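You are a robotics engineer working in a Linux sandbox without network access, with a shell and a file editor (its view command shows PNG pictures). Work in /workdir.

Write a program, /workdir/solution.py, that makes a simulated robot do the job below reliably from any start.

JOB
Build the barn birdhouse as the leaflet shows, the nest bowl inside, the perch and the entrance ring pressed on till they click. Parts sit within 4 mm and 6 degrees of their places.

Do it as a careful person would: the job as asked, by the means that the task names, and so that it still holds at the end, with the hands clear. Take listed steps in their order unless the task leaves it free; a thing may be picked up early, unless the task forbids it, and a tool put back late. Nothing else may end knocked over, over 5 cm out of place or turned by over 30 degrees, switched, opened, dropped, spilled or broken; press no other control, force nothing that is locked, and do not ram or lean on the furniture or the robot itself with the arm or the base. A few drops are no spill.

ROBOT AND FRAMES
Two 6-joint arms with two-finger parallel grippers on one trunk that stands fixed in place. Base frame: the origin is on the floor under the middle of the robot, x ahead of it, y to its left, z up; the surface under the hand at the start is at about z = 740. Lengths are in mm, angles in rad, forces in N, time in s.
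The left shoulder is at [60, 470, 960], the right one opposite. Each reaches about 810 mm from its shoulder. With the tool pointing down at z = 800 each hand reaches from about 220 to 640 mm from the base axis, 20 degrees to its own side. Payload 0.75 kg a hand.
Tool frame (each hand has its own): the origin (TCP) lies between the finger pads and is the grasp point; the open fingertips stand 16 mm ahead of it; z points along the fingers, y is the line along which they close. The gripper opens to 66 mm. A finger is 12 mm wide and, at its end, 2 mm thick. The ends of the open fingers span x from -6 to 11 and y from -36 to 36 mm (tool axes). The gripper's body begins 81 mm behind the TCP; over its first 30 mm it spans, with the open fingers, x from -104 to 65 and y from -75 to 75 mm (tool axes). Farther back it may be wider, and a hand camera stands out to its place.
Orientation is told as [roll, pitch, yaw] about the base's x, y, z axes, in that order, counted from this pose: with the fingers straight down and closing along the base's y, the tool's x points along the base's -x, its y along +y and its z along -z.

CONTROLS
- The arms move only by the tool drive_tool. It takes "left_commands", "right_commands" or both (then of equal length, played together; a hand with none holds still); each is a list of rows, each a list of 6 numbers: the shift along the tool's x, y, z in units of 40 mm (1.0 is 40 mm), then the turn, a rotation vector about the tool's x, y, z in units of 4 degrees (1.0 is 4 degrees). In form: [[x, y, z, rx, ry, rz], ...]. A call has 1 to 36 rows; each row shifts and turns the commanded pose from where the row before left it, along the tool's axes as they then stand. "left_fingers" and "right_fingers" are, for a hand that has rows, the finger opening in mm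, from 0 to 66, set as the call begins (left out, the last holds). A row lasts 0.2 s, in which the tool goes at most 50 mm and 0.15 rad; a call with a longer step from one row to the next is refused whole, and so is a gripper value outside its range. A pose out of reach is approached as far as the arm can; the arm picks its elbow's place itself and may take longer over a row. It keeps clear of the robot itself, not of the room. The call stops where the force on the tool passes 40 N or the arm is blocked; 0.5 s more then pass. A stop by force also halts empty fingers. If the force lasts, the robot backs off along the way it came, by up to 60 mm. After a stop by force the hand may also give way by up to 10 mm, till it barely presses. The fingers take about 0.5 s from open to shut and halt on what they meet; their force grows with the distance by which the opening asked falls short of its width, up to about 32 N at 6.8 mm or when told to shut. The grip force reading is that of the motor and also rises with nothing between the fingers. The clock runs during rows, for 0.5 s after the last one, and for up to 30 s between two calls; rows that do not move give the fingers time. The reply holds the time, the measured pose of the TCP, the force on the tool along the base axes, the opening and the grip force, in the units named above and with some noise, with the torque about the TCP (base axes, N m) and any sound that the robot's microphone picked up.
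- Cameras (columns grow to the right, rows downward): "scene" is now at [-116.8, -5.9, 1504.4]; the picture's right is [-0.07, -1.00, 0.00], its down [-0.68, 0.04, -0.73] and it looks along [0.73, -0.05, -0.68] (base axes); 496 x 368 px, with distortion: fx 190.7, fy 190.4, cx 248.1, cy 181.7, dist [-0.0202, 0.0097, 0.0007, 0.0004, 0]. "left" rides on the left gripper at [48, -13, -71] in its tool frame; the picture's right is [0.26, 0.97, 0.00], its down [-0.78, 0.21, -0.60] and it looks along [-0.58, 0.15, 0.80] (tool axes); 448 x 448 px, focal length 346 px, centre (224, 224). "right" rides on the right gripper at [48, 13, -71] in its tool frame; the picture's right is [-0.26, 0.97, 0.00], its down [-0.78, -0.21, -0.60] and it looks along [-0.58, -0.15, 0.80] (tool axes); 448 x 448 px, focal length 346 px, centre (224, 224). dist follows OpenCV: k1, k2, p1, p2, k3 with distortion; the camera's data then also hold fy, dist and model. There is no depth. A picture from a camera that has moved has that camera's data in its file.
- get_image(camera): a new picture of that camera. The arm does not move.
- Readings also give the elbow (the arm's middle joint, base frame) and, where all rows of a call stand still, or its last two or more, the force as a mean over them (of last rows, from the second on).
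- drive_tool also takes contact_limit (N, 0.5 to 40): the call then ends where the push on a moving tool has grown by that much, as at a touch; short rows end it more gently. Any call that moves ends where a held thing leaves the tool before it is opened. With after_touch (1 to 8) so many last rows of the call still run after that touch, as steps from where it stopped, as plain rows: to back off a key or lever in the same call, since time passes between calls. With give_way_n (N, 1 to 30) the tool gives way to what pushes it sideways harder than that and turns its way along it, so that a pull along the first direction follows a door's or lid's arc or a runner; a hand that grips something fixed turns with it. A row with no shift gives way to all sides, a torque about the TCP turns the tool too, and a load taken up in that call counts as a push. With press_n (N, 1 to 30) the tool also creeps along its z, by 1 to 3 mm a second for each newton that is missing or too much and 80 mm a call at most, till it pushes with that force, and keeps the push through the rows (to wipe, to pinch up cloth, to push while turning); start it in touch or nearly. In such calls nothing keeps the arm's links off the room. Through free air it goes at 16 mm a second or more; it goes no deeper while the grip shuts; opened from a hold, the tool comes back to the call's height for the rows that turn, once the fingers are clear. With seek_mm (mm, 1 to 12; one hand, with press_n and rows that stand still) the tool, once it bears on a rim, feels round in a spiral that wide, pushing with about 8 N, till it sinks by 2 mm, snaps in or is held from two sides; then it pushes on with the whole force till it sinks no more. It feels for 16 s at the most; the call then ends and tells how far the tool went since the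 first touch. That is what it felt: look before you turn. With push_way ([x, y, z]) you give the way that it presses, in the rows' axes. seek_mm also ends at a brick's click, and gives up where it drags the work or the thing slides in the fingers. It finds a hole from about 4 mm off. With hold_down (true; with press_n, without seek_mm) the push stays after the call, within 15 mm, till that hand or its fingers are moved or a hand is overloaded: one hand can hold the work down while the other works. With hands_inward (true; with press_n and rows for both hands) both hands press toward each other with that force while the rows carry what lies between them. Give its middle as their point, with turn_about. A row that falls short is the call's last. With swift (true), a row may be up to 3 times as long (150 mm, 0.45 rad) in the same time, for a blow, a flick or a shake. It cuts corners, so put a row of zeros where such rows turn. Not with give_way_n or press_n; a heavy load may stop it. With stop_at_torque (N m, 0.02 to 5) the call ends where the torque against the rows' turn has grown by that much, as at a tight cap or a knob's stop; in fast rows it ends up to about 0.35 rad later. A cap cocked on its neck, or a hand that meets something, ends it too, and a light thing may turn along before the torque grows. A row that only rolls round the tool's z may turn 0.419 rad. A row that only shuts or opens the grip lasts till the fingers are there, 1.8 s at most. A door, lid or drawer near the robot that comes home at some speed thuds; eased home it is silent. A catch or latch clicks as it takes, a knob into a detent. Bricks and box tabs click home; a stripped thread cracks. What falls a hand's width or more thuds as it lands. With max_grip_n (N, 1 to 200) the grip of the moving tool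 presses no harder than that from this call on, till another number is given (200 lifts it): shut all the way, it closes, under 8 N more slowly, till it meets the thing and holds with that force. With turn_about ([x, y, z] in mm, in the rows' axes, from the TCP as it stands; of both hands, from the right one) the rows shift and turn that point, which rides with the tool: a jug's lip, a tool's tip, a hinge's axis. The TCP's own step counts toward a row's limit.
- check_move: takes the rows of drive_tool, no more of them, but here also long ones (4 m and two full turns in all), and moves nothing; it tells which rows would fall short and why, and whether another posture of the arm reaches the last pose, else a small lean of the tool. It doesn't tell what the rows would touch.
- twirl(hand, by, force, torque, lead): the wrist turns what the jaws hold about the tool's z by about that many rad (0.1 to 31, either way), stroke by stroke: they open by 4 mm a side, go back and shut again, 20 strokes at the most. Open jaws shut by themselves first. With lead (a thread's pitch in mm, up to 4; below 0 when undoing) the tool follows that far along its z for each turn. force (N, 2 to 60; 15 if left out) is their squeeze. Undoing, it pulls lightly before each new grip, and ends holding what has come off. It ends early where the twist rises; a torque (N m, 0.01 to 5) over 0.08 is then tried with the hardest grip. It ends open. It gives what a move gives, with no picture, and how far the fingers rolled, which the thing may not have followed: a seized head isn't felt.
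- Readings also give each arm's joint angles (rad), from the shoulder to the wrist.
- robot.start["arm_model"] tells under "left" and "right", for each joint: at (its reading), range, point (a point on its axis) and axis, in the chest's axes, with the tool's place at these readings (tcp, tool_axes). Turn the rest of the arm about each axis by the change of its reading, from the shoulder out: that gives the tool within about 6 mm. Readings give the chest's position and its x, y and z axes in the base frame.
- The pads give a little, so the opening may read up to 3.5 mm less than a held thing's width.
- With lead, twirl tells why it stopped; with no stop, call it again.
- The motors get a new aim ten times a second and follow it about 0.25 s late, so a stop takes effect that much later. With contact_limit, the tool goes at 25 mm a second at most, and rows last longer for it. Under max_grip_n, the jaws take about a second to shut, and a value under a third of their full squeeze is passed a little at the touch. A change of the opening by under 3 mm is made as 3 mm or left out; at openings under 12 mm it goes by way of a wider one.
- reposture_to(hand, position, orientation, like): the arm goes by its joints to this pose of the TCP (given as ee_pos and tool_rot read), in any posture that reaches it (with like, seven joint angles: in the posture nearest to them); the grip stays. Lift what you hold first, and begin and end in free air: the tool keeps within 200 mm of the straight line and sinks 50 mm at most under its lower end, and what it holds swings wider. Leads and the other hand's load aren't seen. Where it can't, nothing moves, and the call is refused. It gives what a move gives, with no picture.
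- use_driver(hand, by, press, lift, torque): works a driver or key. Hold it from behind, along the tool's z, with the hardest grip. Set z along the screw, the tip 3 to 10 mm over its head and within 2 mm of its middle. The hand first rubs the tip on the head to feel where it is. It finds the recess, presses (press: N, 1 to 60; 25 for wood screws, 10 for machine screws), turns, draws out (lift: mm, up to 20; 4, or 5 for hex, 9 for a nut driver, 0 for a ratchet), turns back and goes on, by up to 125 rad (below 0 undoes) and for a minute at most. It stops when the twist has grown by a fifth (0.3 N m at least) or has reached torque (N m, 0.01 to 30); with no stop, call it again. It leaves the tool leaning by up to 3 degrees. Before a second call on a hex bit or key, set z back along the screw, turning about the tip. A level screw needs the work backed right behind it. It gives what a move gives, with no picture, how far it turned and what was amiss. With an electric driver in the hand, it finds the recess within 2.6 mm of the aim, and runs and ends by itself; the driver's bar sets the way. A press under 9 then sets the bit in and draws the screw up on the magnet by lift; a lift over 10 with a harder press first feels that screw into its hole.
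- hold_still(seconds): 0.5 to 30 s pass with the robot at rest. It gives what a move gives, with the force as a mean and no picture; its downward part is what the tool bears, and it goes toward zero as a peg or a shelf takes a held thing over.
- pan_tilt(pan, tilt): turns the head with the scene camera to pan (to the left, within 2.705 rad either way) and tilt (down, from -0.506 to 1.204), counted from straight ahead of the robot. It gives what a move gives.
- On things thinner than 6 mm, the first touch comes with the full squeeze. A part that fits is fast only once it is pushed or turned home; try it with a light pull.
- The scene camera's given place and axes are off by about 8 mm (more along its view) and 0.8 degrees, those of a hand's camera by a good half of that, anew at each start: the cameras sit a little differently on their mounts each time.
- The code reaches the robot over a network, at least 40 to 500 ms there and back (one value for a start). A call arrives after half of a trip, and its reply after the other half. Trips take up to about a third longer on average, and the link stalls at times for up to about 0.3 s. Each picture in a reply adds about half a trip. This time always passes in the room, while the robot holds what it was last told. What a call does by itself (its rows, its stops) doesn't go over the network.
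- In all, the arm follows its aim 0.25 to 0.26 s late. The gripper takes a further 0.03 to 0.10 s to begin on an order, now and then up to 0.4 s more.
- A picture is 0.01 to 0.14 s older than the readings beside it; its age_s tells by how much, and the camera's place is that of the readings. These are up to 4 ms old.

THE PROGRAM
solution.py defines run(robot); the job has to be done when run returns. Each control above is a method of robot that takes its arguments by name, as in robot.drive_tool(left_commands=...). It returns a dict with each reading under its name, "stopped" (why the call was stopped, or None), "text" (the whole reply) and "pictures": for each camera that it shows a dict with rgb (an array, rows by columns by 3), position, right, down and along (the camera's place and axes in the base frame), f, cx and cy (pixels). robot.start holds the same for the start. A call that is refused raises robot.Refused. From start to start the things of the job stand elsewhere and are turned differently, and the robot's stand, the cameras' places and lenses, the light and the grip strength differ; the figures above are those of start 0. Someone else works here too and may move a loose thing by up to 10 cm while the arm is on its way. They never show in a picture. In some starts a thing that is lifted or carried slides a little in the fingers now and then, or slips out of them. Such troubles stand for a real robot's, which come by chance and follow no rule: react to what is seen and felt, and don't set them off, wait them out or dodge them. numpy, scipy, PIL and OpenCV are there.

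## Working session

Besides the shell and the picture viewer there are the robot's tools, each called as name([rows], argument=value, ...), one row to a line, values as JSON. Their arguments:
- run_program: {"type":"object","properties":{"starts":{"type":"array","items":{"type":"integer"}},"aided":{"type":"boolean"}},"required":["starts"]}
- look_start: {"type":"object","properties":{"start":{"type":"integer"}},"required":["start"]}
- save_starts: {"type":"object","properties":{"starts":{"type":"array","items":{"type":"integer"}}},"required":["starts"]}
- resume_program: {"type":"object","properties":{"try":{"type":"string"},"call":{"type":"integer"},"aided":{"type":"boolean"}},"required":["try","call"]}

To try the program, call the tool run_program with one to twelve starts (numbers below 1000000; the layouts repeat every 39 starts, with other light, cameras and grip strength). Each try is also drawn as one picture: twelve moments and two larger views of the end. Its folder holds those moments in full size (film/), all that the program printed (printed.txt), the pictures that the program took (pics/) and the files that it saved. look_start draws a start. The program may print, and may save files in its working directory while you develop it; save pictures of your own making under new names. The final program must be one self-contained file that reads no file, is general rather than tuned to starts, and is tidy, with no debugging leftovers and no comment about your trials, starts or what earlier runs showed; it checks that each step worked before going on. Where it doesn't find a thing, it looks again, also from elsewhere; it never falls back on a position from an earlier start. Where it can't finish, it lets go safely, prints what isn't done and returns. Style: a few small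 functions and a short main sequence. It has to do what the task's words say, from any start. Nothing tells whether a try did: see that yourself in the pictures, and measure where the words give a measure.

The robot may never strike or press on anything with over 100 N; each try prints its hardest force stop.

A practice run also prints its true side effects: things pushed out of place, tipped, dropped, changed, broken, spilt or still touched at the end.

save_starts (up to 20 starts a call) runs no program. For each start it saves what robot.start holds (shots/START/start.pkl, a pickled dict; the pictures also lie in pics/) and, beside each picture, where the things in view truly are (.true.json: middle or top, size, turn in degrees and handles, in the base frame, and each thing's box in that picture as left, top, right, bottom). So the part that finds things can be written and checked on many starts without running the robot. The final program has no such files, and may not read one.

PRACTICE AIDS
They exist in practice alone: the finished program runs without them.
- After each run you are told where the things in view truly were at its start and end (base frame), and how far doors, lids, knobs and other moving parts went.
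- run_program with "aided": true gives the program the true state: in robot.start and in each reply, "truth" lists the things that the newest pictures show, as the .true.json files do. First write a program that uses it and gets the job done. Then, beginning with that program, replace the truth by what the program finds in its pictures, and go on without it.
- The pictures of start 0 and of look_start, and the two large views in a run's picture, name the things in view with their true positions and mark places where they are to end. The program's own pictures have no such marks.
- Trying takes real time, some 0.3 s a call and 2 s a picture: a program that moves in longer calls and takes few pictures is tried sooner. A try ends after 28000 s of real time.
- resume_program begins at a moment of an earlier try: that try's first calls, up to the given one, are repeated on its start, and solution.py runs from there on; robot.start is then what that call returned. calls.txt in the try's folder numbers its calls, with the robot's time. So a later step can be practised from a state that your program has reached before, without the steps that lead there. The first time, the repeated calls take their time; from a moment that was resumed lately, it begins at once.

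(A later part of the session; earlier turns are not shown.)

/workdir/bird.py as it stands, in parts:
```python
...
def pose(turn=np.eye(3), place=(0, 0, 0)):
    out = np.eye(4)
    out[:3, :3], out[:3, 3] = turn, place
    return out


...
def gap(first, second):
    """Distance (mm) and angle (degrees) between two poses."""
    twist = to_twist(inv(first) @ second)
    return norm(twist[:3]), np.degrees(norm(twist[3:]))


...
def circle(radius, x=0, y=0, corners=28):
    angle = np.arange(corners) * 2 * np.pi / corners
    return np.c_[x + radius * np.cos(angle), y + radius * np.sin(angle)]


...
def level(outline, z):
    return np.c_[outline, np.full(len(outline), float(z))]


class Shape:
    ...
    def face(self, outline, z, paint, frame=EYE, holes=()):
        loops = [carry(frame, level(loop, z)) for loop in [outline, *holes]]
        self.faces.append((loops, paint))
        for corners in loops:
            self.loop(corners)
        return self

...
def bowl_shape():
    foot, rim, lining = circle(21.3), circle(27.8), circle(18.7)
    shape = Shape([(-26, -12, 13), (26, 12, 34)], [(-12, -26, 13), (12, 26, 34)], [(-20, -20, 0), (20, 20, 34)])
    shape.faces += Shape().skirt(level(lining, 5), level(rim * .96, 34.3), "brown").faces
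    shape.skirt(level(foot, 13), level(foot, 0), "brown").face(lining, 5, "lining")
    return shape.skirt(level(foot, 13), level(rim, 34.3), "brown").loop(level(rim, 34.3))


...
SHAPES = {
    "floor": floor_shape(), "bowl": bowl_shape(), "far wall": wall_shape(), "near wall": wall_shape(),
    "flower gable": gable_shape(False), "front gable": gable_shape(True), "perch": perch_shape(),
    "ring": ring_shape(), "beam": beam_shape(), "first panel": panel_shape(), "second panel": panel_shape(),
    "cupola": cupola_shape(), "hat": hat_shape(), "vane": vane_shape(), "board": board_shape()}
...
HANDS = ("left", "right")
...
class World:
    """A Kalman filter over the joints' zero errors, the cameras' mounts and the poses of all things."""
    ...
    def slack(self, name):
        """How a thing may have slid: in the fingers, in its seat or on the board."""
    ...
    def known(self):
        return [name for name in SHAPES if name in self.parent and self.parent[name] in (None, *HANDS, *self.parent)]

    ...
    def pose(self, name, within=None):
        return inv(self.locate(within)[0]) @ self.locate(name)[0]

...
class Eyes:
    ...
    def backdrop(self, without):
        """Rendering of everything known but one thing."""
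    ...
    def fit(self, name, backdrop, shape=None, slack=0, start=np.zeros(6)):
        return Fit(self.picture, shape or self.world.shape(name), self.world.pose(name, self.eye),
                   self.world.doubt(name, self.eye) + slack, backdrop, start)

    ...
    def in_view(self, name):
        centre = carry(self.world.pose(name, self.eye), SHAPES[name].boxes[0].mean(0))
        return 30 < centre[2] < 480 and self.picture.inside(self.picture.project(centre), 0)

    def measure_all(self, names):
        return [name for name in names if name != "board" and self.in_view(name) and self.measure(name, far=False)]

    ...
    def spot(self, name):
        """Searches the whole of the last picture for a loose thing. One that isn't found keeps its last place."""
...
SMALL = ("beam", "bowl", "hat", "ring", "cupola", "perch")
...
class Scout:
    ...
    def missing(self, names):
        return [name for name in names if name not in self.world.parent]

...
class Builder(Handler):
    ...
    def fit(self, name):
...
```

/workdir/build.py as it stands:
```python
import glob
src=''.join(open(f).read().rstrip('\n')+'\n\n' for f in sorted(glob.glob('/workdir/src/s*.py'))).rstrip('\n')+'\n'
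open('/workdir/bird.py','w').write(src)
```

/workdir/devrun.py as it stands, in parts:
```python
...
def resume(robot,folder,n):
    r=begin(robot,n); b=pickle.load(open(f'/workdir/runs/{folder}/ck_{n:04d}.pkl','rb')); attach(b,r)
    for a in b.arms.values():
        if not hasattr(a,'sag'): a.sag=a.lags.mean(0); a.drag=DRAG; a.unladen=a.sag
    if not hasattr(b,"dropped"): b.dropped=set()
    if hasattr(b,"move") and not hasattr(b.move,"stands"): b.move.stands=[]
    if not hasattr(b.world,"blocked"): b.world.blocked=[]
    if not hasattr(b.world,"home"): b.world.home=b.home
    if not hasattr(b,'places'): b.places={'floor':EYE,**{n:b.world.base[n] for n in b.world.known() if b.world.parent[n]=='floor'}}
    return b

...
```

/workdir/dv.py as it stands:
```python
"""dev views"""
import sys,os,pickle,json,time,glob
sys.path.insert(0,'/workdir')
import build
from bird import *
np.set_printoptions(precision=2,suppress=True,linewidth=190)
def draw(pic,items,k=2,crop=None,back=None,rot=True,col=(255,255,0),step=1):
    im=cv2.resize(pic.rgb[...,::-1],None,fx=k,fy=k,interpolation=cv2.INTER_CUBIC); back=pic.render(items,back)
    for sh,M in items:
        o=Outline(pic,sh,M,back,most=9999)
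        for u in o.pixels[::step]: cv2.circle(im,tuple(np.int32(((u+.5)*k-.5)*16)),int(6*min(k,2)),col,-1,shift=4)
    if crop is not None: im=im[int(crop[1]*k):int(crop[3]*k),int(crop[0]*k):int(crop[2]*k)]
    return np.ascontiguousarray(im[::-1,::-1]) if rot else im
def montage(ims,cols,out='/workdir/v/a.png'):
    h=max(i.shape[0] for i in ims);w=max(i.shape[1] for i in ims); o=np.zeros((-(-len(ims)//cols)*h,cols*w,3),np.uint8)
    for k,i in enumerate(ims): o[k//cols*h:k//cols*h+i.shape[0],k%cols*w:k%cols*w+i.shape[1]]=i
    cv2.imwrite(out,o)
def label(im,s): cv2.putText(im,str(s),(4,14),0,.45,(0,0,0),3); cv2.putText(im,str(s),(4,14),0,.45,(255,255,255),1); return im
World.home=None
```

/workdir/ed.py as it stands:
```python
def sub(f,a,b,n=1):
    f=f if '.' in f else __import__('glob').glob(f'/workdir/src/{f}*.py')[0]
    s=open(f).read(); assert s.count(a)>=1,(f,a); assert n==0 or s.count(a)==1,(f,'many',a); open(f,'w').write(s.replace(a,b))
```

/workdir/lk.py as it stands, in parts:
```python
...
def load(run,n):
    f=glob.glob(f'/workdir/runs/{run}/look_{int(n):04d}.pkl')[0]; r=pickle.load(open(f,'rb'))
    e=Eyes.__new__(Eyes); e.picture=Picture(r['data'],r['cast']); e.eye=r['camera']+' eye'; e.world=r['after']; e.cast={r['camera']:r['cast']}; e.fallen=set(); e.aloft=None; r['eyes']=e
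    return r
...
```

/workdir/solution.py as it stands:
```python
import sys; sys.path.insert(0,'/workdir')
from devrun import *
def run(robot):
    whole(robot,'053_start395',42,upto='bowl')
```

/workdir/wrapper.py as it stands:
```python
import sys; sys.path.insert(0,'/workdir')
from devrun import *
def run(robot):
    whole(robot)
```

```bash
cd /workdir && sed -i 's/    if not hasattr(b,"dropped"): b.dropped=set()/    if not hasattr(b,"dropped"): b.dropped=set()\n    if not hasattr(b,"strayed"): b.strayed=set()/' devrun.py; python lk.py 054_start395 195 242 244 286@bowl 288@bowl 290@bowl c=3; cat t30.py; grep -n "bowl" src/s2*; sed -n 1,227p src/s3_vision.py
```

```text
"""t30.py run name n... : spot again on recorded pictures"""
from lk import *
import bird
bird.log=lambda *a: print(*a,end=' ')
np.set_printoptions(precision=2,suppress=True)
run,name=sys.argv[1],sys.argv[2].replace('_',' '); ims=[]
def one(n):
    r=load(run,n); e=r['eyes']; e.fallen={name}; e.world.forget(name); t=time.time()
    ok=e.spot(name); r['fits']=[]
    F=e.world.pose(name) if ok else EYE
    print(n,ok,carry(F,SHAPES[name].boxes[0].mean(0)).round(),'y',F[:3,1],'z',F[:3,2],round(time.time()-t),flush=True)
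    return show(r)
from multiprocessing import Pool
cv2.setNumThreads(1)
with Pool(6) as p: montage(p.map(one,sys.argv[3:]),3)
173:def bowl_shape():
227:    "floor": floor_shape(), "bowl": bowl_shape(), "far wall": wall_shape(), "near wall": wall_shape(),

# ---------------------------------------------------------------- pictures

# Mean and spread of a paint's log brightness, log(red / green) and log(blue / green) on a face that looks up.
PAINTS = {
    "any": ((4.7, .17, -.25), (.8, .4, .4)),
    "board": ((4.85, .21, -.28), (.27, .045, .05)),
    "table": ((5.15, .15, -.26), (.25, .045, .06)),
    "wood": ((5.12, .19, -.33), (.32, .06, .08)),
    "white": ((5.36, .05, -.1), (.32, .05, .06)),
    "red": ((4.75, 1.05, -.33), (.35, .28, .16)),
    "green": ((4.65, -.49, -.74), (.33, .16, .18)),
    "teal": ((4.75, -.7, .02), (.33, .28, .11)),
    "deep": ((4.05, -.95, .06), (.4, .5, .15)),
    "yellow": ((4.92, .31, -1.08), (.33, .14, .3)),
    "ochre": ((4.2, .35, -.9), (.45, .2, .4)),
    "brown": ((4.48, .32, -.4), (.3, .09, .12)),
    "lining": ((4.3, .21, -.19), (.33, .07, .09)),
    "navy": ((4.38, .02, .05), (.33, .08, .12)),
    "shade": ((4.42, -.05, -.41), (.4, .3, .14)),
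    "black": ((4.15, .05, -.07), (.38, .06, .08)),
}
PAINT = {name: i for i, name in enumerate(PAINTS)}
MEAN, SPREAD = np.array(list(PAINTS.values()), np.float32).transpose(1, 0, 2)
PLAIN = np.array([PAINT[paint] for paint in "any board table white green teal yellow navy lining".split()]
                 + [PAINT[paint] + .5 for paint in "wood red teal yellow brown black".split()])
SIDELONG = np.float32([-.6, .08, -.09])


def expected(paint):
    """A paint's colour. The paint number's fraction grows as its face turns away from the light."""
    whole = np.asarray(paint).astype(int)
    return MEAN[whole] + SIDELONG * np.float32(2 * (paint - whole))[..., None]


def likeness(tint, paint):
    return np.exp(-.25 * (((tint - expected(paint)) / SPREAD[np.asarray(paint).astype(int)]) ** 2).sum(-1))


class Picture:
    """A camera's picture with its lens and the colour features."""

    def __init__(self, data, cast):
        self.rgb = data["rgb"]
        self.size = np.array(self.rgb.shape[1::-1])
        self.focal, self.centre = data["f"], np.array([data["cx"], data["cy"]]) - .5
        axes = np.c_[data["right"], data["down"], data["along"]]
        self.told = pose(Rotation.from_matrix(axes).as_matrix(), data["position"])
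        self.light = ((self.rgb / 255) ** 2.2).astype(np.float32)
        red, green, blue = cv2.split(cv2.GaussianBlur(self.rgb.astype(np.float32), (0, 0), .7) + 8)
        self.tint = np.log(np.dstack([(red + green + blue) / 3, red / green, blue / green])) - np.float32(cast)

    def classes(self):
        """The likeliest paint of each pixel."""
        odds = [likeness(self.tint, paint) ** 2 / SPREAD[int(paint)].prod() for paint in PLAIN]
        return PLAIN.astype(int)[np.argmax(odds, 0)]

    def project(self, points):
        return points[..., :2] / np.maximum(points[..., 2:], 3) * self.focal + self.centre

    def rays(self, pixels):
        flat = (np.asarray(pixels, float) - self.centre) / self.focal
        return np.concatenate([flat, np.ones_like(flat[..., :1])], -1)

    def inside(self, pixels, margin):
        return ((pixels > margin) & (pixels < self.size - 1 - margin)).all(-1)

    def render(self, items, onto=None):
        """Nearness (1 / depth) and paint of each pixel for shapes posed in the camera's frame."""
        near, paints = np.zeros((2, *self.size[::-1]), np.float32) if onto is None else np.array(onto)
        for shape, frame in items:
            for loops, paint in shape.faces:
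                loops = [carry(frame, loop) for loop in loops]
                depths, pixels = loops[0][:, 2], [self.project(loop) for loop in loops]
                low = np.maximum(np.floor(pixels[0].min(0)), 0).astype(int)
                high = np.minimum(np.ceil(pixels[0].max(0)) + 1, self.size).astype(int)
                if depths.max() < 5 or (high <= low).any():
                    continue
                moment = loops[0].T @ np.roll(loops[0], -1, 0)
                normal = (moment - moment.T)[[1, 2, 0], [2, 0, 1]]
                normal /= normal @ loops[0][0] + 1e-9
                dim = np.clip(1.001 + unit(normal) @ self.told[2, :3], 0, 1.3) / 2
                mask = np.zeros((high - low)[::-1], np.uint8)
                cv2.fillPoly(mask, [np.int32((loop - low) * 16) for loop in pixels], 1, shift=4)
                u, v = [(np.arange(low[k], high[k]) - self.centre[k]) * normal[k] / self.focal for k in (0, 1)]
                value = np.clip(u + v[:, None] + normal[2], 1 / depths.max(), 1 / max(depths.min(), 5))
                window = np.s_[low[1]:high[1], low[0]:high[0]]
                front = (mask > 0) & (value > near[window])
                near[window][front], paints[window][front] = value[front], PAINT[paint] + dim
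        return near, paints


def sample(image, pixels, way=cv2.INTER_LINEAR):
    pixels = pixels.astype(np.float32)
    return cv2.remap(image, pixels[..., 0], pixels[..., 1], way, borderMode=cv2.BORDER_REPLICATE)


class Outline:
    """The visible edges of a posed shape, and how well the picture bears them out nearby."""

    def __init__(self, picture, shape, frame, backdrop, most=360):
        near, paints = picture.render([(shape, frame)], backdrop)
        self.shown, self.paints = near > backdrop[0], paints
        points, along, facing = shape.edges.transpose(1, 0, 2)
        seen = carry(frame, points)
        pixels = picture.project(seen)
        tangent = picture.project(carry(frame, points + along * .1)) - pixels
        farthest = sample(cv2.erode(near, np.ones((3, 3))), pixels[None], cv2.INTER_NEAREST)[0]
        keep = (seen[:, 2] > 20) & picture.inside(pixels, 4) & (farthest * (seen[:, 2] - .7) < 1)
        keep &= np.abs((facing @ frame[:3, :3].T * unit(seen)).sum(1)) < .12
        keep &= norm(tangent, axis=1) * seen[:, 2] > .025 * picture.focal
        keep = np.flatnonzero(keep)
        keep = keep[::1 + len(keep) // most]
        self.picture, self.count = picture, len(keep)
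        self.points, self.pixels, self.depth = points[keep], pixels[keep], seen[keep, 2]
        self.normal = unit(tangent[keep])[:, ::-1] * [-1, 1]
        if self.count:
            sides = self.pixels[:, None] + self.normal[:, None] * np.array([[-2.2], [2.2]])
            self.sides = sample(paints, sides, cv2.INTER_NEAREST)
            self.unlike = np.abs(self.sides[:, 0] - self.sides[:, 1]) > .2
        across = (np.c_[self.normal, -(self.normal * picture.rays(self.pixels)[:, :2]).sum(1)]
                  * picture.focal / self.depth[:, None]) @ frame[:3, :3]
        self.slope = np.c_[across, np.cross(self.points, across)]

    def scan(self, reach):
        """Scores half-pixel steps across every edge sample."""
        self.steps = np.arange(-reach - 2.5, reach + 2.51, .5)
        line = self.pixels[:, None] + self.normal[:, None] * self.steps[:, None]
        aside = self.normal[:, None, ::-1] * [1, -1]
        light = sum(sample(self.picture.light, line + k * aside, cv2.INTER_CUBIC) for k in (-1, 0, 1)) / 3
        tint = sample(self.picture.tint, line)
        self.steps = self.steps[5:-5]
        self.rise = norm(light[:, 6:-4] - light[:, 4:-6], axis=2)
        contrast = self.rise / (norm(light[:, 5:-5], axis=2) + .03)
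        left, right = self.sides[:, :1], self.sides[:, 1:]
        before, after = tint[:, :-10], tint[:, 10:]
        fits = (likeness(before, left) + .1) * (likeness(after, right) + .1)
        swapped = likeness(before, right) * likeness(after, left)
        self.score = np.tanh(contrast / .12) ** 2 * fits ** .5 * fits / (fits + swapped * self.unlike[:, None])
        peak = np.zeros_like(self.rise, bool)
        peak[:, 1:-1] = (self.rise[:, 1:-1] >= self.rise[:, 2:]) & (self.rise[:, 1:-1] > self.rise[:, :-2])
        self.score *= peak

    def support(self, offsets, blur):
        """Mean score of each row of pixel offsets, forgiving errors of about blur pixels."""
        soft = self.score.copy()
        for k in range(1, min(int(5 * blur), len(self.steps) - 1) + 1):
            fade = np.exp(-.5 * (k / 2 / blur) ** 2)
            soft[:, k:] = np.maximum(soft[:, k:], self.score[:, :-k] * fade)
            soft[:, :-k] = np.maximum(soft[:, :-k], self.score[:, k:] * fade)
        index = np.clip(np.rint((offsets - self.steps[0]) * 2).astype(int), 0, len(self.steps) - 1)
        return soft[np.arange(self.count), index].mean(-1)

    def nearest(self, offsets, blur):
        """Offset and score of the best edge near the expected offset of every sample."""
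        rows = np.arange(self.count)
        weighed = self.score * np.exp(-.5 * ((self.steps - offsets[:, None]) / blur) ** 2)
        best = np.clip(weighed.argmax(1), 1, len(self.steps) - 2)
        a, b, c = [self.rise[rows, best + k] for k in (-1, 0, 1)]
        fine = np.clip(.25 * (a - c) / np.minimum(a - 2 * b + c, -1e-9), -.25, .25)
        return self.steps[best] + fine, self.score[rows, best]


def search(outline, mean, cover, rng):
    """The likeliest small motion of the shape, by sampling ever more narrowly."""
    centre, width, penalty = mean, cover * 1.3, inv(cover) * .6 / min(outline.count, 120)
    for _ in range(6):
        draws = rng.multivariate_normal(centre, width, 700, method="eigh")
        blur = np.sqrt(np.mean(((outline.slope @ width) * outline.slope).sum(1)))
        value = outline.support(draws @ outline.slope.T, np.clip(blur * .35, .7, 4))
        value -= (((draws - mean) @ penalty) * (draws - mean)).sum(1) * .25
        best = draws[np.argsort(-value)[:25]]
        centre, width = best[:12].mean(0), np.cov(best.T) * .9 + width * .08
        if blur < 1.5:
            break
    return centre


def polish(outline, twist, mean, cover):
    """Least squares on the nearest edges. Gives the motion and the picture's share of the equations."""
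    error = np.hypot(.35, .17 * outline.picture.focal / outline.depth)
    for blur in (2, 1.5, 1, 1):
        found, score = outline.nearest(outline.slope @ twist, blur)
        miss = (found - outline.slope @ twist) / (error * blur * 1.2)
        weight = np.minimum(score * 2, 1) / (1 + miss ** 2) ** 2
        scaled = outline.slope.T * weight / error ** 2 / max(1, weight.sum() / 40)
        matrix, vector = scaled @ outline.slope, scaled @ found
        twist = np.linalg.solve(matrix + inv(cover), vector + inv(cover) @ mean)
    return twist, matrix, vector, score * np.exp(-.25 * miss ** 2)


def backing(outline, scores):
    """How well the edge samples are borne out, above all those that fix the shape along its least certain axis."""
    contrast = norm(np.diff(expected(outline.sides), axis=1)[:, 0] / [.7, .4, .4], axis=1)
    telling = np.clip(contrast ** 2, .15, 1)
    fixing = (outline.slope[:, :3].T * outline.depth / outline.picture.focal) ** 2 * telling
    mean = scores @ telling / telling.sum()
    return .25 * mean + .75 * ((fixing @ scores + mean) / (fixing.sum(1) + 1)).min()


class Fit:
    """A shape's pose in the camera's frame, refined on the picture from an uncertain guess."""

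    def __init__(self, picture, shape, guess, cover, backdrop, start=np.zeros(6)):
        self.frame, self.quality, self.count, self.surprise, self.fill = guess @ to_pose(start), 0, 0, 0, 0
        rng, width = np.random.default_rng(0), cover / (8 if start.any() else 1)
        for turn in range(3):
            outline = Outline(picture, shape, self.frame, backdrop)
            self.count = outline.count
            if outline.count < 8:
                return
            doubt = np.sqrt(((outline.slope @ width) * outline.slope).sum(1))
            outline.scan(int(np.clip(np.percentile(doubt, 90) * 3 + 3, 4, 40)))
            mean = to_twist(inv(self.frame) @ guess)
            twist = search(outline, np.zeros(6), width, rng) if doubt.mean() > .8 else np.zeros(6)
            twist, self.matrix, vector, scores = polish(outline, twist, mean, cover)
            self.vector = vector - self.matrix @ twist
            self.frame = self.frame @ to_pose(twist)
            moved = np.abs(outline.slope @ twist).mean()
            width = inv(inv(cover) + self.matrix / (1 + moved ** 2 * 4))
            if moved < .7:
                break
        self.fill = likeness(picture.tint[outline.shown], outline.paints[outline.shown]).sum() / (outline.shown.sum() + 1)
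        self.quality = backing(outline, scores) + .15 * self.fill
        offset = to_twist(inv(guess) @ self.frame)
        self.surprise = np.sqrt(offset @ inv(cover) @ offset)
```

View /workdir/v/a.png

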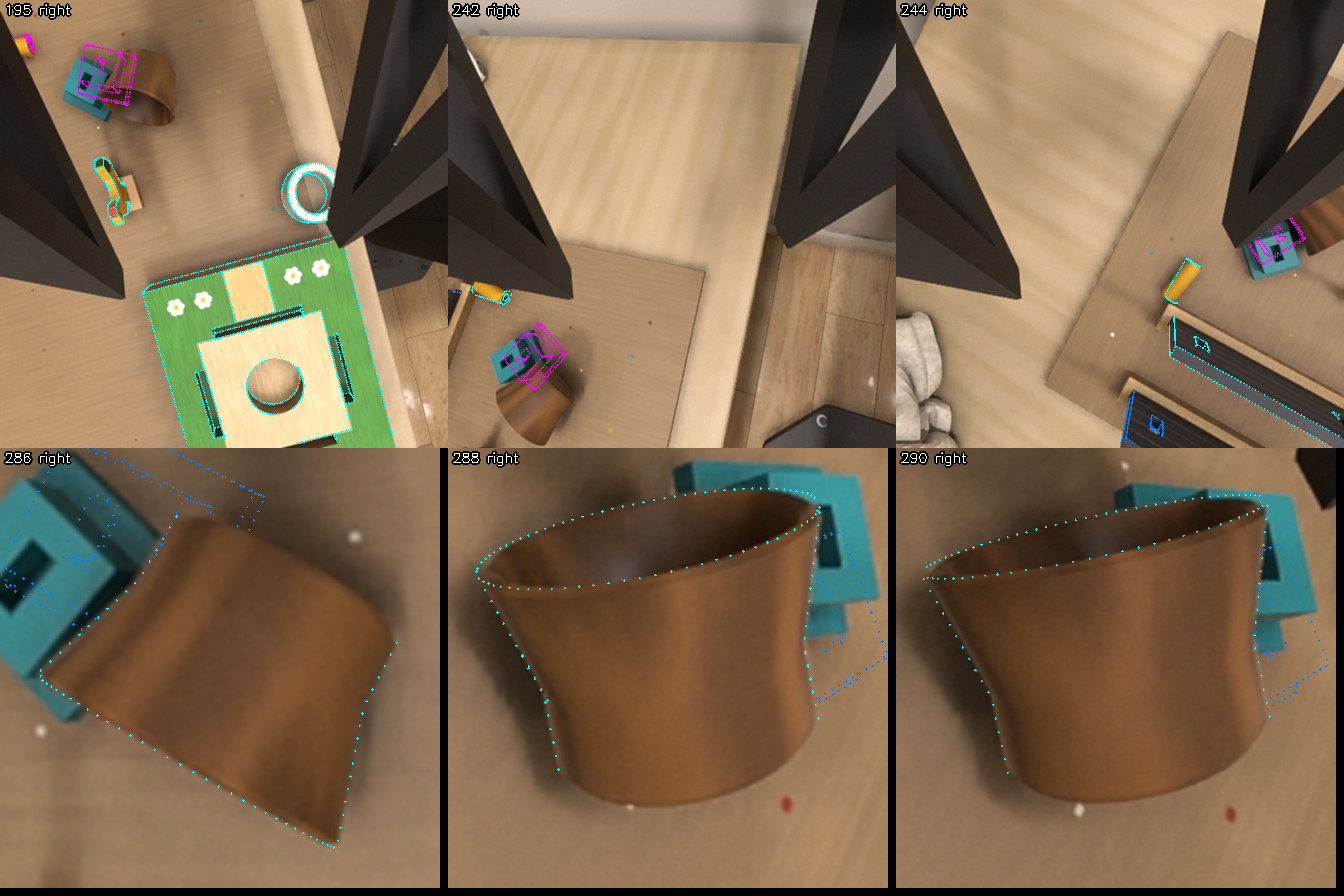

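resume_program(try="053_start395", call=42)

```text
start 395: the program ran to its end; ended at 433 s after 138 calls; force stops 0; side effects: none; picture: runs/056_start395/film.png
truly, at the start (base frame, mm): birdhouse floor middle [567.0, -1.0, 759.0], turned -96.0 degrees; nest bowl middle [407.0, -118.0, 763.0], turned -98.0 degrees; front gable middle [620.0, 208.0, 820.0], turned -89.0 degrees; flower gable middle [622.0, 353.0, 820.0], turned -89.0 degrees; window wall middle [522.0, 348.0, 804.0], turned -89.0 degrees; roof panel middle [635.0, -226.0, 783.0], turned -175.0 degrees; window wall middle [525.0, 204.0, 804.0], turned -89.0 degrees; roof panel middle [565.0, -228.0, 783.0], turned -175.0 degrees; ridge beam middle [446.0, 205.0, 765.0], turned 137.0 degrees; wooden cupola middle [373.0, 384.0, 763.0], turned -115.0 degrees; cupola roof middle [328.0, -64.0, 758.0], turned -103.0 degrees; rooster vane middle [478.0, -176.0, 772.0], turned -89.0 degrees; entrance ring middle [329.0, -132.0, 751.0], turned -160.0 degrees; wooden perch middle [535.0, -312.0, 752.0], turned 80.0 degrees; birdhouse project board middle [499.0, 26.0, 749.0], turned -89.0 degrees
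truly, at the end (base frame, mm): birdhouse floor middle [404.0, -3.0, 759.0], turned 0.0 degrees; nest bowl middle [404.0, 8.0, 775.0], turned 178.0 degrees; front gable middle [621.0, 209.0, 820.0], turned -89.0 degrees; flower gable middle [622.0, 354.0, 820.0], turned -89.0 degrees; window wall middle [522.0, 348.0, 804.0], turned -89.0 degrees; window wall middle [525.0, 204.0, 804.0], turned -89.0 degrees; roof panel middle [565.0, -228.0, 783.0], turned -13.0 degrees; ridge beam middle [446.0, 205.0, 765.0], turned 137.0 degrees; wooden cupola middle [373.0, 384.0, 763.0], turned -115.0 degrees; cupola roof middle [466.0, -271.0, 758.0], turned -118.0 degrees; entrance ring middle [389.0, -348.0, 752.0], turned 164.0 degrees; wooden perch middle [535.0, -312.0, 753.0], turned 80.0 degrees; birdhouse project board middle [499.0, 26.0, 749.0], turned -89.0 degrees; birdhouse leaflet middle [831.0, 73.0, 873.0], turned -101.0 degrees
UPTO bowl
```

```bash
cd /workdir && sed -n 1,110p src/s2_shapes.py; sed -n 170,230p src/s2_shapes.py
```

```text
# ---------------------------------------------------------------- the kit's shapes

UPRIGHT = spin(X, 90)
SLOPE = 30
EAVE = np.array([58, 105.4])
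UPHILL = np.array([-np.cos(np.radians(SLOPE)), np.sin(np.radians(SLOPE))])
OUTWARD = np.array([UPHILL[1], -UPHILL[0]])
NOTCH, HOLE, PEG, TAB = 123.5, 88.3, 46.3, 12.6


def rect(width, height, x=0, y=0):
    return np.array([[-1, -1], [1, -1], [1, 1], [-1, 1]]) * [width / 2, height / 2] + [x, y]


def circle(radius, x=0, y=0, corners=28):
    angle = np.arange(corners) * 2 * np.pi / corners
    return np.c_[x + radius * np.cos(angle), y + radius * np.sin(angle)]


def mirrored(half):
    return np.vstack([half, (np.array(half) * [-1, 1])[::-1]])


def level(outline, z):
    return np.c_[outline, np.full(len(outline), float(z))]


class Shape:
    """Painted faces and sampled edges for the cameras, boxes for clearance."""

    def __init__(self, *boxes):
        self.faces, self.edges = [], np.zeros((0, 3, 3))
        self.boxes = np.array(boxes, float).reshape(-1, 2, 3)

    def edge(self, start, end, facing=np.zeros(3)):
        count = max(1, round(norm(end - start) / 2))
        points = start + np.outer((np.arange(count) + .5) / count, end - start)
        rows = np.stack(np.broadcast_arrays(points, unit(end - start), facing), 1)
        self.edges = np.concatenate([self.edges, rows])

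    def loop(self, corners):
        for start, end in zip(corners, np.roll(corners, -1, 0)):
            self.edge(start, end)
        return self

    def face(self, outline, z, paint, frame=EYE, holes=()):
        loops = [carry(frame, level(loop, z)) for loop in [outline, *holes]]
        self.faces.append((loops, paint))
        for corners in loops:
            self.loop(corners)
        return self

    def skirt(self, low, high, paint, frame=EYE):
        low, high = carry(frame, low), carry(frame, high)
        for i in range(len(low)):
            self.faces.append(([np.array([low[i - 1], low[i], high[i], high[i - 1]])], paint))
            before, after = unit(low[i - 1] - low[i - 2]), unit(low[i] - low[i - 1])
            rounded = before @ after > .9
            facing = unit(np.cross(before + after, high[i - 1] - low[i - 1]))
            self.edge(low[i - 1], high[i - 1], facing * rounded)
        return self

    def prism(self, outline, z0, z1, paint, side=None, frame=EYE, holes=(), ends=((), ())):
        self.face(outline, z0, paint, frame, [*holes, *ends[0]])
        self.face(outline, z1, paint, frame, [*holes, *ends[1]])
        for loop in [outline, *holes]:
            self.skirt(level(loop, z0), level(loop, z1), side or paint, frame)
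        return self

    def pit(self, outline, z0, z1, paint):
        return self.skirt(level(outline, z0), level(outline, z1), paint).face(outline, z1, paint)

    def decal(self, outline, paint, layer=1, holes=()):
        for side in (-1, 1):
            self.face(outline, side * (4 + .03 * layer), paint, UPRIGHT, holes)
        return self

    def hull(self):
        """Points on the boxes' surfaces, to test the clearance of a carried part."""
        grids = [itertools.product(*[np.linspace(a, b, 2 + int((b - a) / 14)) for a, b in box.T])
                 for box in self.boxes]
        return np.array(list(itertools.chain(*grids)))


def floor_shape():
    slots = [rect(72.7, 8.7, 0, s * 54) for s in (-1, 1)] + [rect(8.7, 56.7, s * 54) for s in (-1, 1)]
    shape = Shape([(-80, -100, -26), (80, 80, 0)])
    lawn, seat = rect(160, 180, 0, -10), circle(22.6)
    shape.face(lawn, 0, "green", holes=slots + [seat]).pit(lawn, 0, -26, "wood")
    for slot in slots:
        shape.pit(slot, 0, -13, "shade")
    shape.pit(seat, 0, -14, "wood").face(rect(100, 100), .03, "wood", holes=[seat])
    return shape.face(rect(32, 41.6, 0, -79.2), .03, "wood")


def wall_shape():
    outline = mirrored([(27, -TAB), (28, 1 - TAB), (28, 0), (49.5, 0), (49.5, 103.5)])
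    shape = Shape([(-49.5, -4, 0), (49.5, 4, 103.5)], [(-28, -4, -TAB), (28, 4, 0)])
    shape.prism(outline, -4, 4, "red", "white", UPRIGHT).decal(rect(35, 35, 0, 60.4), "white")
    for a in (-1, 1):
        shape.decal(rect(4.2, 103.5, a * 47.4, 51.75), "white")
        for b in (-1, 1):
            shape.decal(rect(14, 14, a * 8, 60.4 + b * 8), "navy", 2)
    return shape


def gable_shape(front):
    roof = [(0, 0), (17, 0), (17, 10), (18, 11), (31.7, 11), (32.7, 10), (32.7, 0), (58.3, 0)]
    half = [(35, -TAB), (36, 1 - TAB), (36, 0), (58, 0)]
    return shape.skirt(level(rim, 16.5), level(cap, 18), "yellow").face(cap, 18, "yellow")


def bowl_shape():
    foot, rim, lining = circle(21.3), circle(27.8), circle(18.7)
    shape = Shape([(-26, -12, 13), (26, 12, 34)], [(-12, -26, 13), (12, 26, 34)], [(-20, -20, 0), (20, 20, 34)])
    shape.faces += Shape().skirt(level(lining, 5), level(rim * .96, 34.3), "brown").faces
    shape.skirt(level(foot, 13), level(foot, 0), "brown").face(lining, 5, "lining")
    return shape.skirt(level(foot, 13), level(rim, 34.3), "brown").loop(level(rim, 34.3))


def finger_section(opening, side, z):
    """The four corners of a finger's cross-section at z in the tool's frame."""
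    share = (16 - z) / 51
    back, front, inner, outer = np.array([-1.2, 8.8, 0, 1.8]) + share * np.array([-18.2, 10.1, 4.9, 22.6])
    corners = np.array([(back, inner), (front, inner), (front, outer), (back, outer)])
    return level((corners + [0, opening / 2]) * [1, side], z)


def fingers_shape(opening):
    shape = Shape()
    for side in (-1, 1):
        tip, middle, root = [finger_section(opening, side, z) for z in (16, -30, -62)]
        shape.skirt(tip, middle, "black").face(tip[:, :2], 16, "black")
        shape.faces += Shape().skirt(middle, root, "black").faces
    return shape


def board_shape():
    """The project board with its racks, and the table under it."""
    shape = Shape([(-999, -999, -99), (999, 999, -6)], [(-170, -400, -6), (170, 400, 0)])
    shape.face(rect(340, 800), 0, "board")
    for name, size in RACKS.items():
        x, y = RACKED[name][:2, 3]
        shape.prism(rect(*size, x, y), .03, 12, "wood")
        shape.boxes = np.r_[shape.boxes, [level(rect(*size, x, y), 0)[[0, 2]] + [[0, 0, 0], [0, 0, 12]]]]
    return shape


def joined(frames):
    """One shape of several parts at these poses."""
    shape = Shape()
    for name, frame in frames.items():
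        part = SHAPES[name]
        shape.faces += [([carry(frame, loop) for loop in loops], paint) for loops, paint in part.faces]
        shape.edges = np.r_[shape.edges, part.edges @ frame[:3, :3].T + np.outer([1, 0, 0], frame[:3, 3])]
    return shape


BOARD = 746
RACKED = {name: shift(x, y, z) @ spin(Z, yaw) for name, x, y, z, yaw in [
    ("far wall", 30, 322, TAB, -90), ("near wall", 30, 178, TAB, -90),
    ("flower gable", 130, 325, TAB, -90), ("front gable", 130, 180, TAB, -90),
    ("first panel", 60, -255, 37, -90), ("second panel", 130, -255, 37, -90), ("vane", -25, -202, 12.7, 90)]}
RACKS = {"far wall": (25, 73), "near wall": (25, 73), "flower gable": (25, 89), "front gable": (25, 89),
         "first panel": (25, 169), "second panel": (25, 169), "vane": (23, 29)}
SHAPES = {
    "floor": floor_shape(), "bowl": bowl_shape(), "far wall": wall_shape(), "near wall": wall_shape(),
    "flower gable": gable_shape(False), "front gable": gable_shape(True), "perch": perch_shape(),
    "ring": ring_shape(), "beam": beam_shape(), "first panel": panel_shape(), "second panel": panel_shape(),
    "cupola": cupola_shape(), "hat": hat_shape(), "vane": vane_shape(), "board": board_shape()}
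```

```bash
cd /workdir && cat > t55.py <<'E'
"""bowl model variants on recorded pictures"""
from lk import *
import bird,copy
np.set_printoptions(precision=2,suppress=True)
def variant(k):
    s=bird.bowl_shape()
    if k==1: s.face(circle(21.3),0.6,"brown")
    if k==2: s.face(circle(20),0,"brown")
    return s
V=[variant(k) for k in range(3)]
jobs=[]
for run in sorted(glob.glob('/workdir/runs/053_start*'))+['/workdir/runs/054_start395']:
    for l in open(run+'/log.txt'):
        if ' bowl: ok' in l: jobs.append((run.split('/')[-1],int(l[1:].split()[0])))
def one(j):
    r=load(*j); e=r['eyes']; w=e.world
    if 'bowl' not in w.parent: return None
    out=[]
    for v in V:
        SHAPES['bowl']=v; f=e.fit('bowl',e.backdrop('bowl'),slack=w.slack('bowl')); out.append(f.quality)
    return (str(w.parent['bowl']) if w.pose('bowl')[2,2]>.8 or w.parent['bowl'] in HANDS else 'lying',out)
from multiprocessing import Pool
cv2.setNumThreads(1)
with Pool(2) as p: R=[x for x in p.map(one,jobs) if x]
for k in {x[0] for x in R}:
    a=np.array([x[1] for x in R if x[0]==k]); print(k,len(a),a.mean(0),a.min(0))
E
python t55.py
```

```text
lying 2 [0.34 0.36 0.34] [0.34 0.34 0.34]
floor 14 [0.66 0.66 0.66] [0.48 0.48 0.48]
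right 60 [0.69 0.69 0.69] [0.39 0.38 0.39]
left 5 [0.74 0.74 0.74] [0.71 0.71 0.71]
board 61 [0.66 0.65 0.66] [0.34 0.33 0.35]
```

```bash
cd /workdir && python - <<'E'
from ed import sub
sub('s2','level(foot, 0), "brown").face(lining, 5, "lining")','level(foot, 0), "brown").face(foot, .6, "brown").face(lining, 5, "lining")')
sub('s9','''                self.eyes.measure_all(self.world.known())
                for name in [name for name in self.missing(names) if''','''                self.update()
                for name in [name for name in self.missing(names) if''')
sub('s9','''    def sweep(self, names, first=()):''','''    def update(self):
        """Measures all that the last picture shows; a loose part that isn't at its place is looked for on it."""
        world, seen = self.world, self.eyes.measure_all(self.world.known())
        for name in SMALL:
            if name not in seen and world.parent.get(name) == "board" and self.eyes.in_view(name) and self.eyes.spot(name):
                self.oriented.discard(name)

    def sweep(self, names, first=()):''')
sub('s9','self.robot, self.world = robot, World()','self.robot, self.world, self.oriented = robot, World(), set()')
sub('sa','self.places, self.snapped, self.oriented, self.dropped, self.strayed = {}, set(), set(), set(), set()','self.places, self.snapped, self.dropped, self.strayed = {}, set(), set(), set()')
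E
python build.py; cat > t56.py <<'E'
"""effect of update() on recorded sweep pictures: parts not measured, re-spotted"""
from lk import *
import bird,re
np.set_printoptions(precision=1,suppress=True); bird.log=lambda *a: None
jobs=[]
for run in sorted(glob.glob('/workdir/runs/0[45]*_start*')):
    if run.split('/')[-1][:3] not in sys.argv[1:]: continue
    L=open(run+'/log.txt').read().splitlines(); sw={int(l[1:].split()[0]) for l in L if 'spot score' in l}
    for l in L:
        m=re.match(r'\[(\d+) .* [lr] (beam|bowl|hat|ring|cupola|perch): NO',l)
        if m and int(m[1]) in sw: jobs.append((run.split('/')[-1],int(m[1]),m[2]))
def one(j):
    r=load(*j[:2]); e=r['eyes']; w=e.world; n=j[2]
    if w.parent.get(n)!='board': return
    a=w.pose(n); ok=e.spot(n)
    if ok: print(j,np.array(gap(a,w.pose(n))),flush=True)
from multiprocessing import Pool
cv2.setNumThreads(1); print(len(jobs))
with Pool(2) as p: p.map(one,jobs)
E
timeout 560 python t56.py 051 053 054 | head -70
```

```text
100
('053_start390', 288, 'perch') [0.1 0. ]
('051_start378', 314, 'perch') [0.6 1.1]
('053_start395', 197, 'hat') [15.8 15. ]
('053_start395', 152, 'perch') [ 0.4 11.5]
('053_start395', 152, 'hat') [15.4 14.6]
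('053_start395', 209, 'perch') [  1.7 168.9]
('053_start395', 154, 'hat') [15.7 14.9]
('053_start395', 209, 'hat') [15.4 15.2]
('053_start395', 211, 'hat') [15.7 14.9]
('053_start395', 162, 'hat') [15.9 15.1]
('053_start395', 224, 'hat') [15.4 14.9]
('053_start395', 232, 'hat') [15.7 15. ]
('053_start395', 174, 'perch') [  1.7 168.6]
('053_start395', 244, 'hat') [15.6 15.1]
('053_start395', 174, 'hat') [15.5 15.2]
('053_start395', 246, 'hat') [15.6 15.1]
('053_start395', 176, 'hat') [15.5 14.7]
('053_start395', 257, 'hat') [15.2 15.1]
('053_start395', 189, 'perch') [ 0.9 10.4]
('053_start395', 265, 'hat') [15.7 15.3]
('053_start395', 189, 'hat') [15.5 15. ]
('053_start395', 349, 'hat') [15.5 14.9]
('053_start395', 277, 'perch') [  1.6 169.8]
('053_start395', 362, 'hat') [15.1 15.1]
('053_start395', 277, 'hat') [15.6 15.1]
('053_start395', 370, 'hat') [15.6 15.2]
('053_start395', 279, 'hat') [15.5 14.8]
('053_start395', 382, 'hat') [15.8 15.2]
('053_start395', 292, 'hat') [15.3 15.1]
('053_start395', 384, 'hat') [15.7 15. ]
('053_start395', 300, 'hat') [15.8 15.1]
('054_start395', 152, 'perch') [  1.9 167.6]
('053_start395', 312, 'hat') [15.7 15.1]
('054_start395', 152, 'hat') [15.3 14.7]
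('053_start395', 314, 'hat') [15.5 14.9]
('054_start395', 154, 'hat') [15.9 14.7]
('053_start395', 327, 'hat') [15.3 15. ]
('053_start395', 335, 'hat') [15.7 15. ]
('054_start395', 162, 'hat') [15.8 15. ]
('053_start395', 347, 'hat') [15.4 15.2]
('054_start395', 174, 'hat') [15.2 15.2]
('054_start395', 242, 'hat') [15.4 15.2]
('054_start395', 176, 'hat') [15.4 14.9]
('054_start395', 244, 'hat') [15.7 14.6]
('054_start395', 187, 'hat') [15.4 14.9]
('054_start395', 257, 'hat') [15.2 15.2]
('054_start395', 265, 'hat') [15.5 15.2]
('054_start395', 195, 'hat') [15.8 14.9]
('054_start395', 277, 'perch') [  1.6 170.2]
('054_start395', 207, 'perch') [  1.9 169.7]
('054_start395', 277, 'hat') [15.5 15.1]
('054_start395', 207, 'hat') [15.1 15.1]
('054_start395', 279, 'hat') [15.7 15. ]
('054_start395', 209, 'hat') [15.3 14.8]
('054_start395', 222, 'hat') [15.1 15.1]
('054_start395', 230, 'hat') [15.6 15.1]
```

```bash
cd /workdir && python build.py && grep -c "def update" bird.py && cp wrapper.py solution.py
```

```text
1
```

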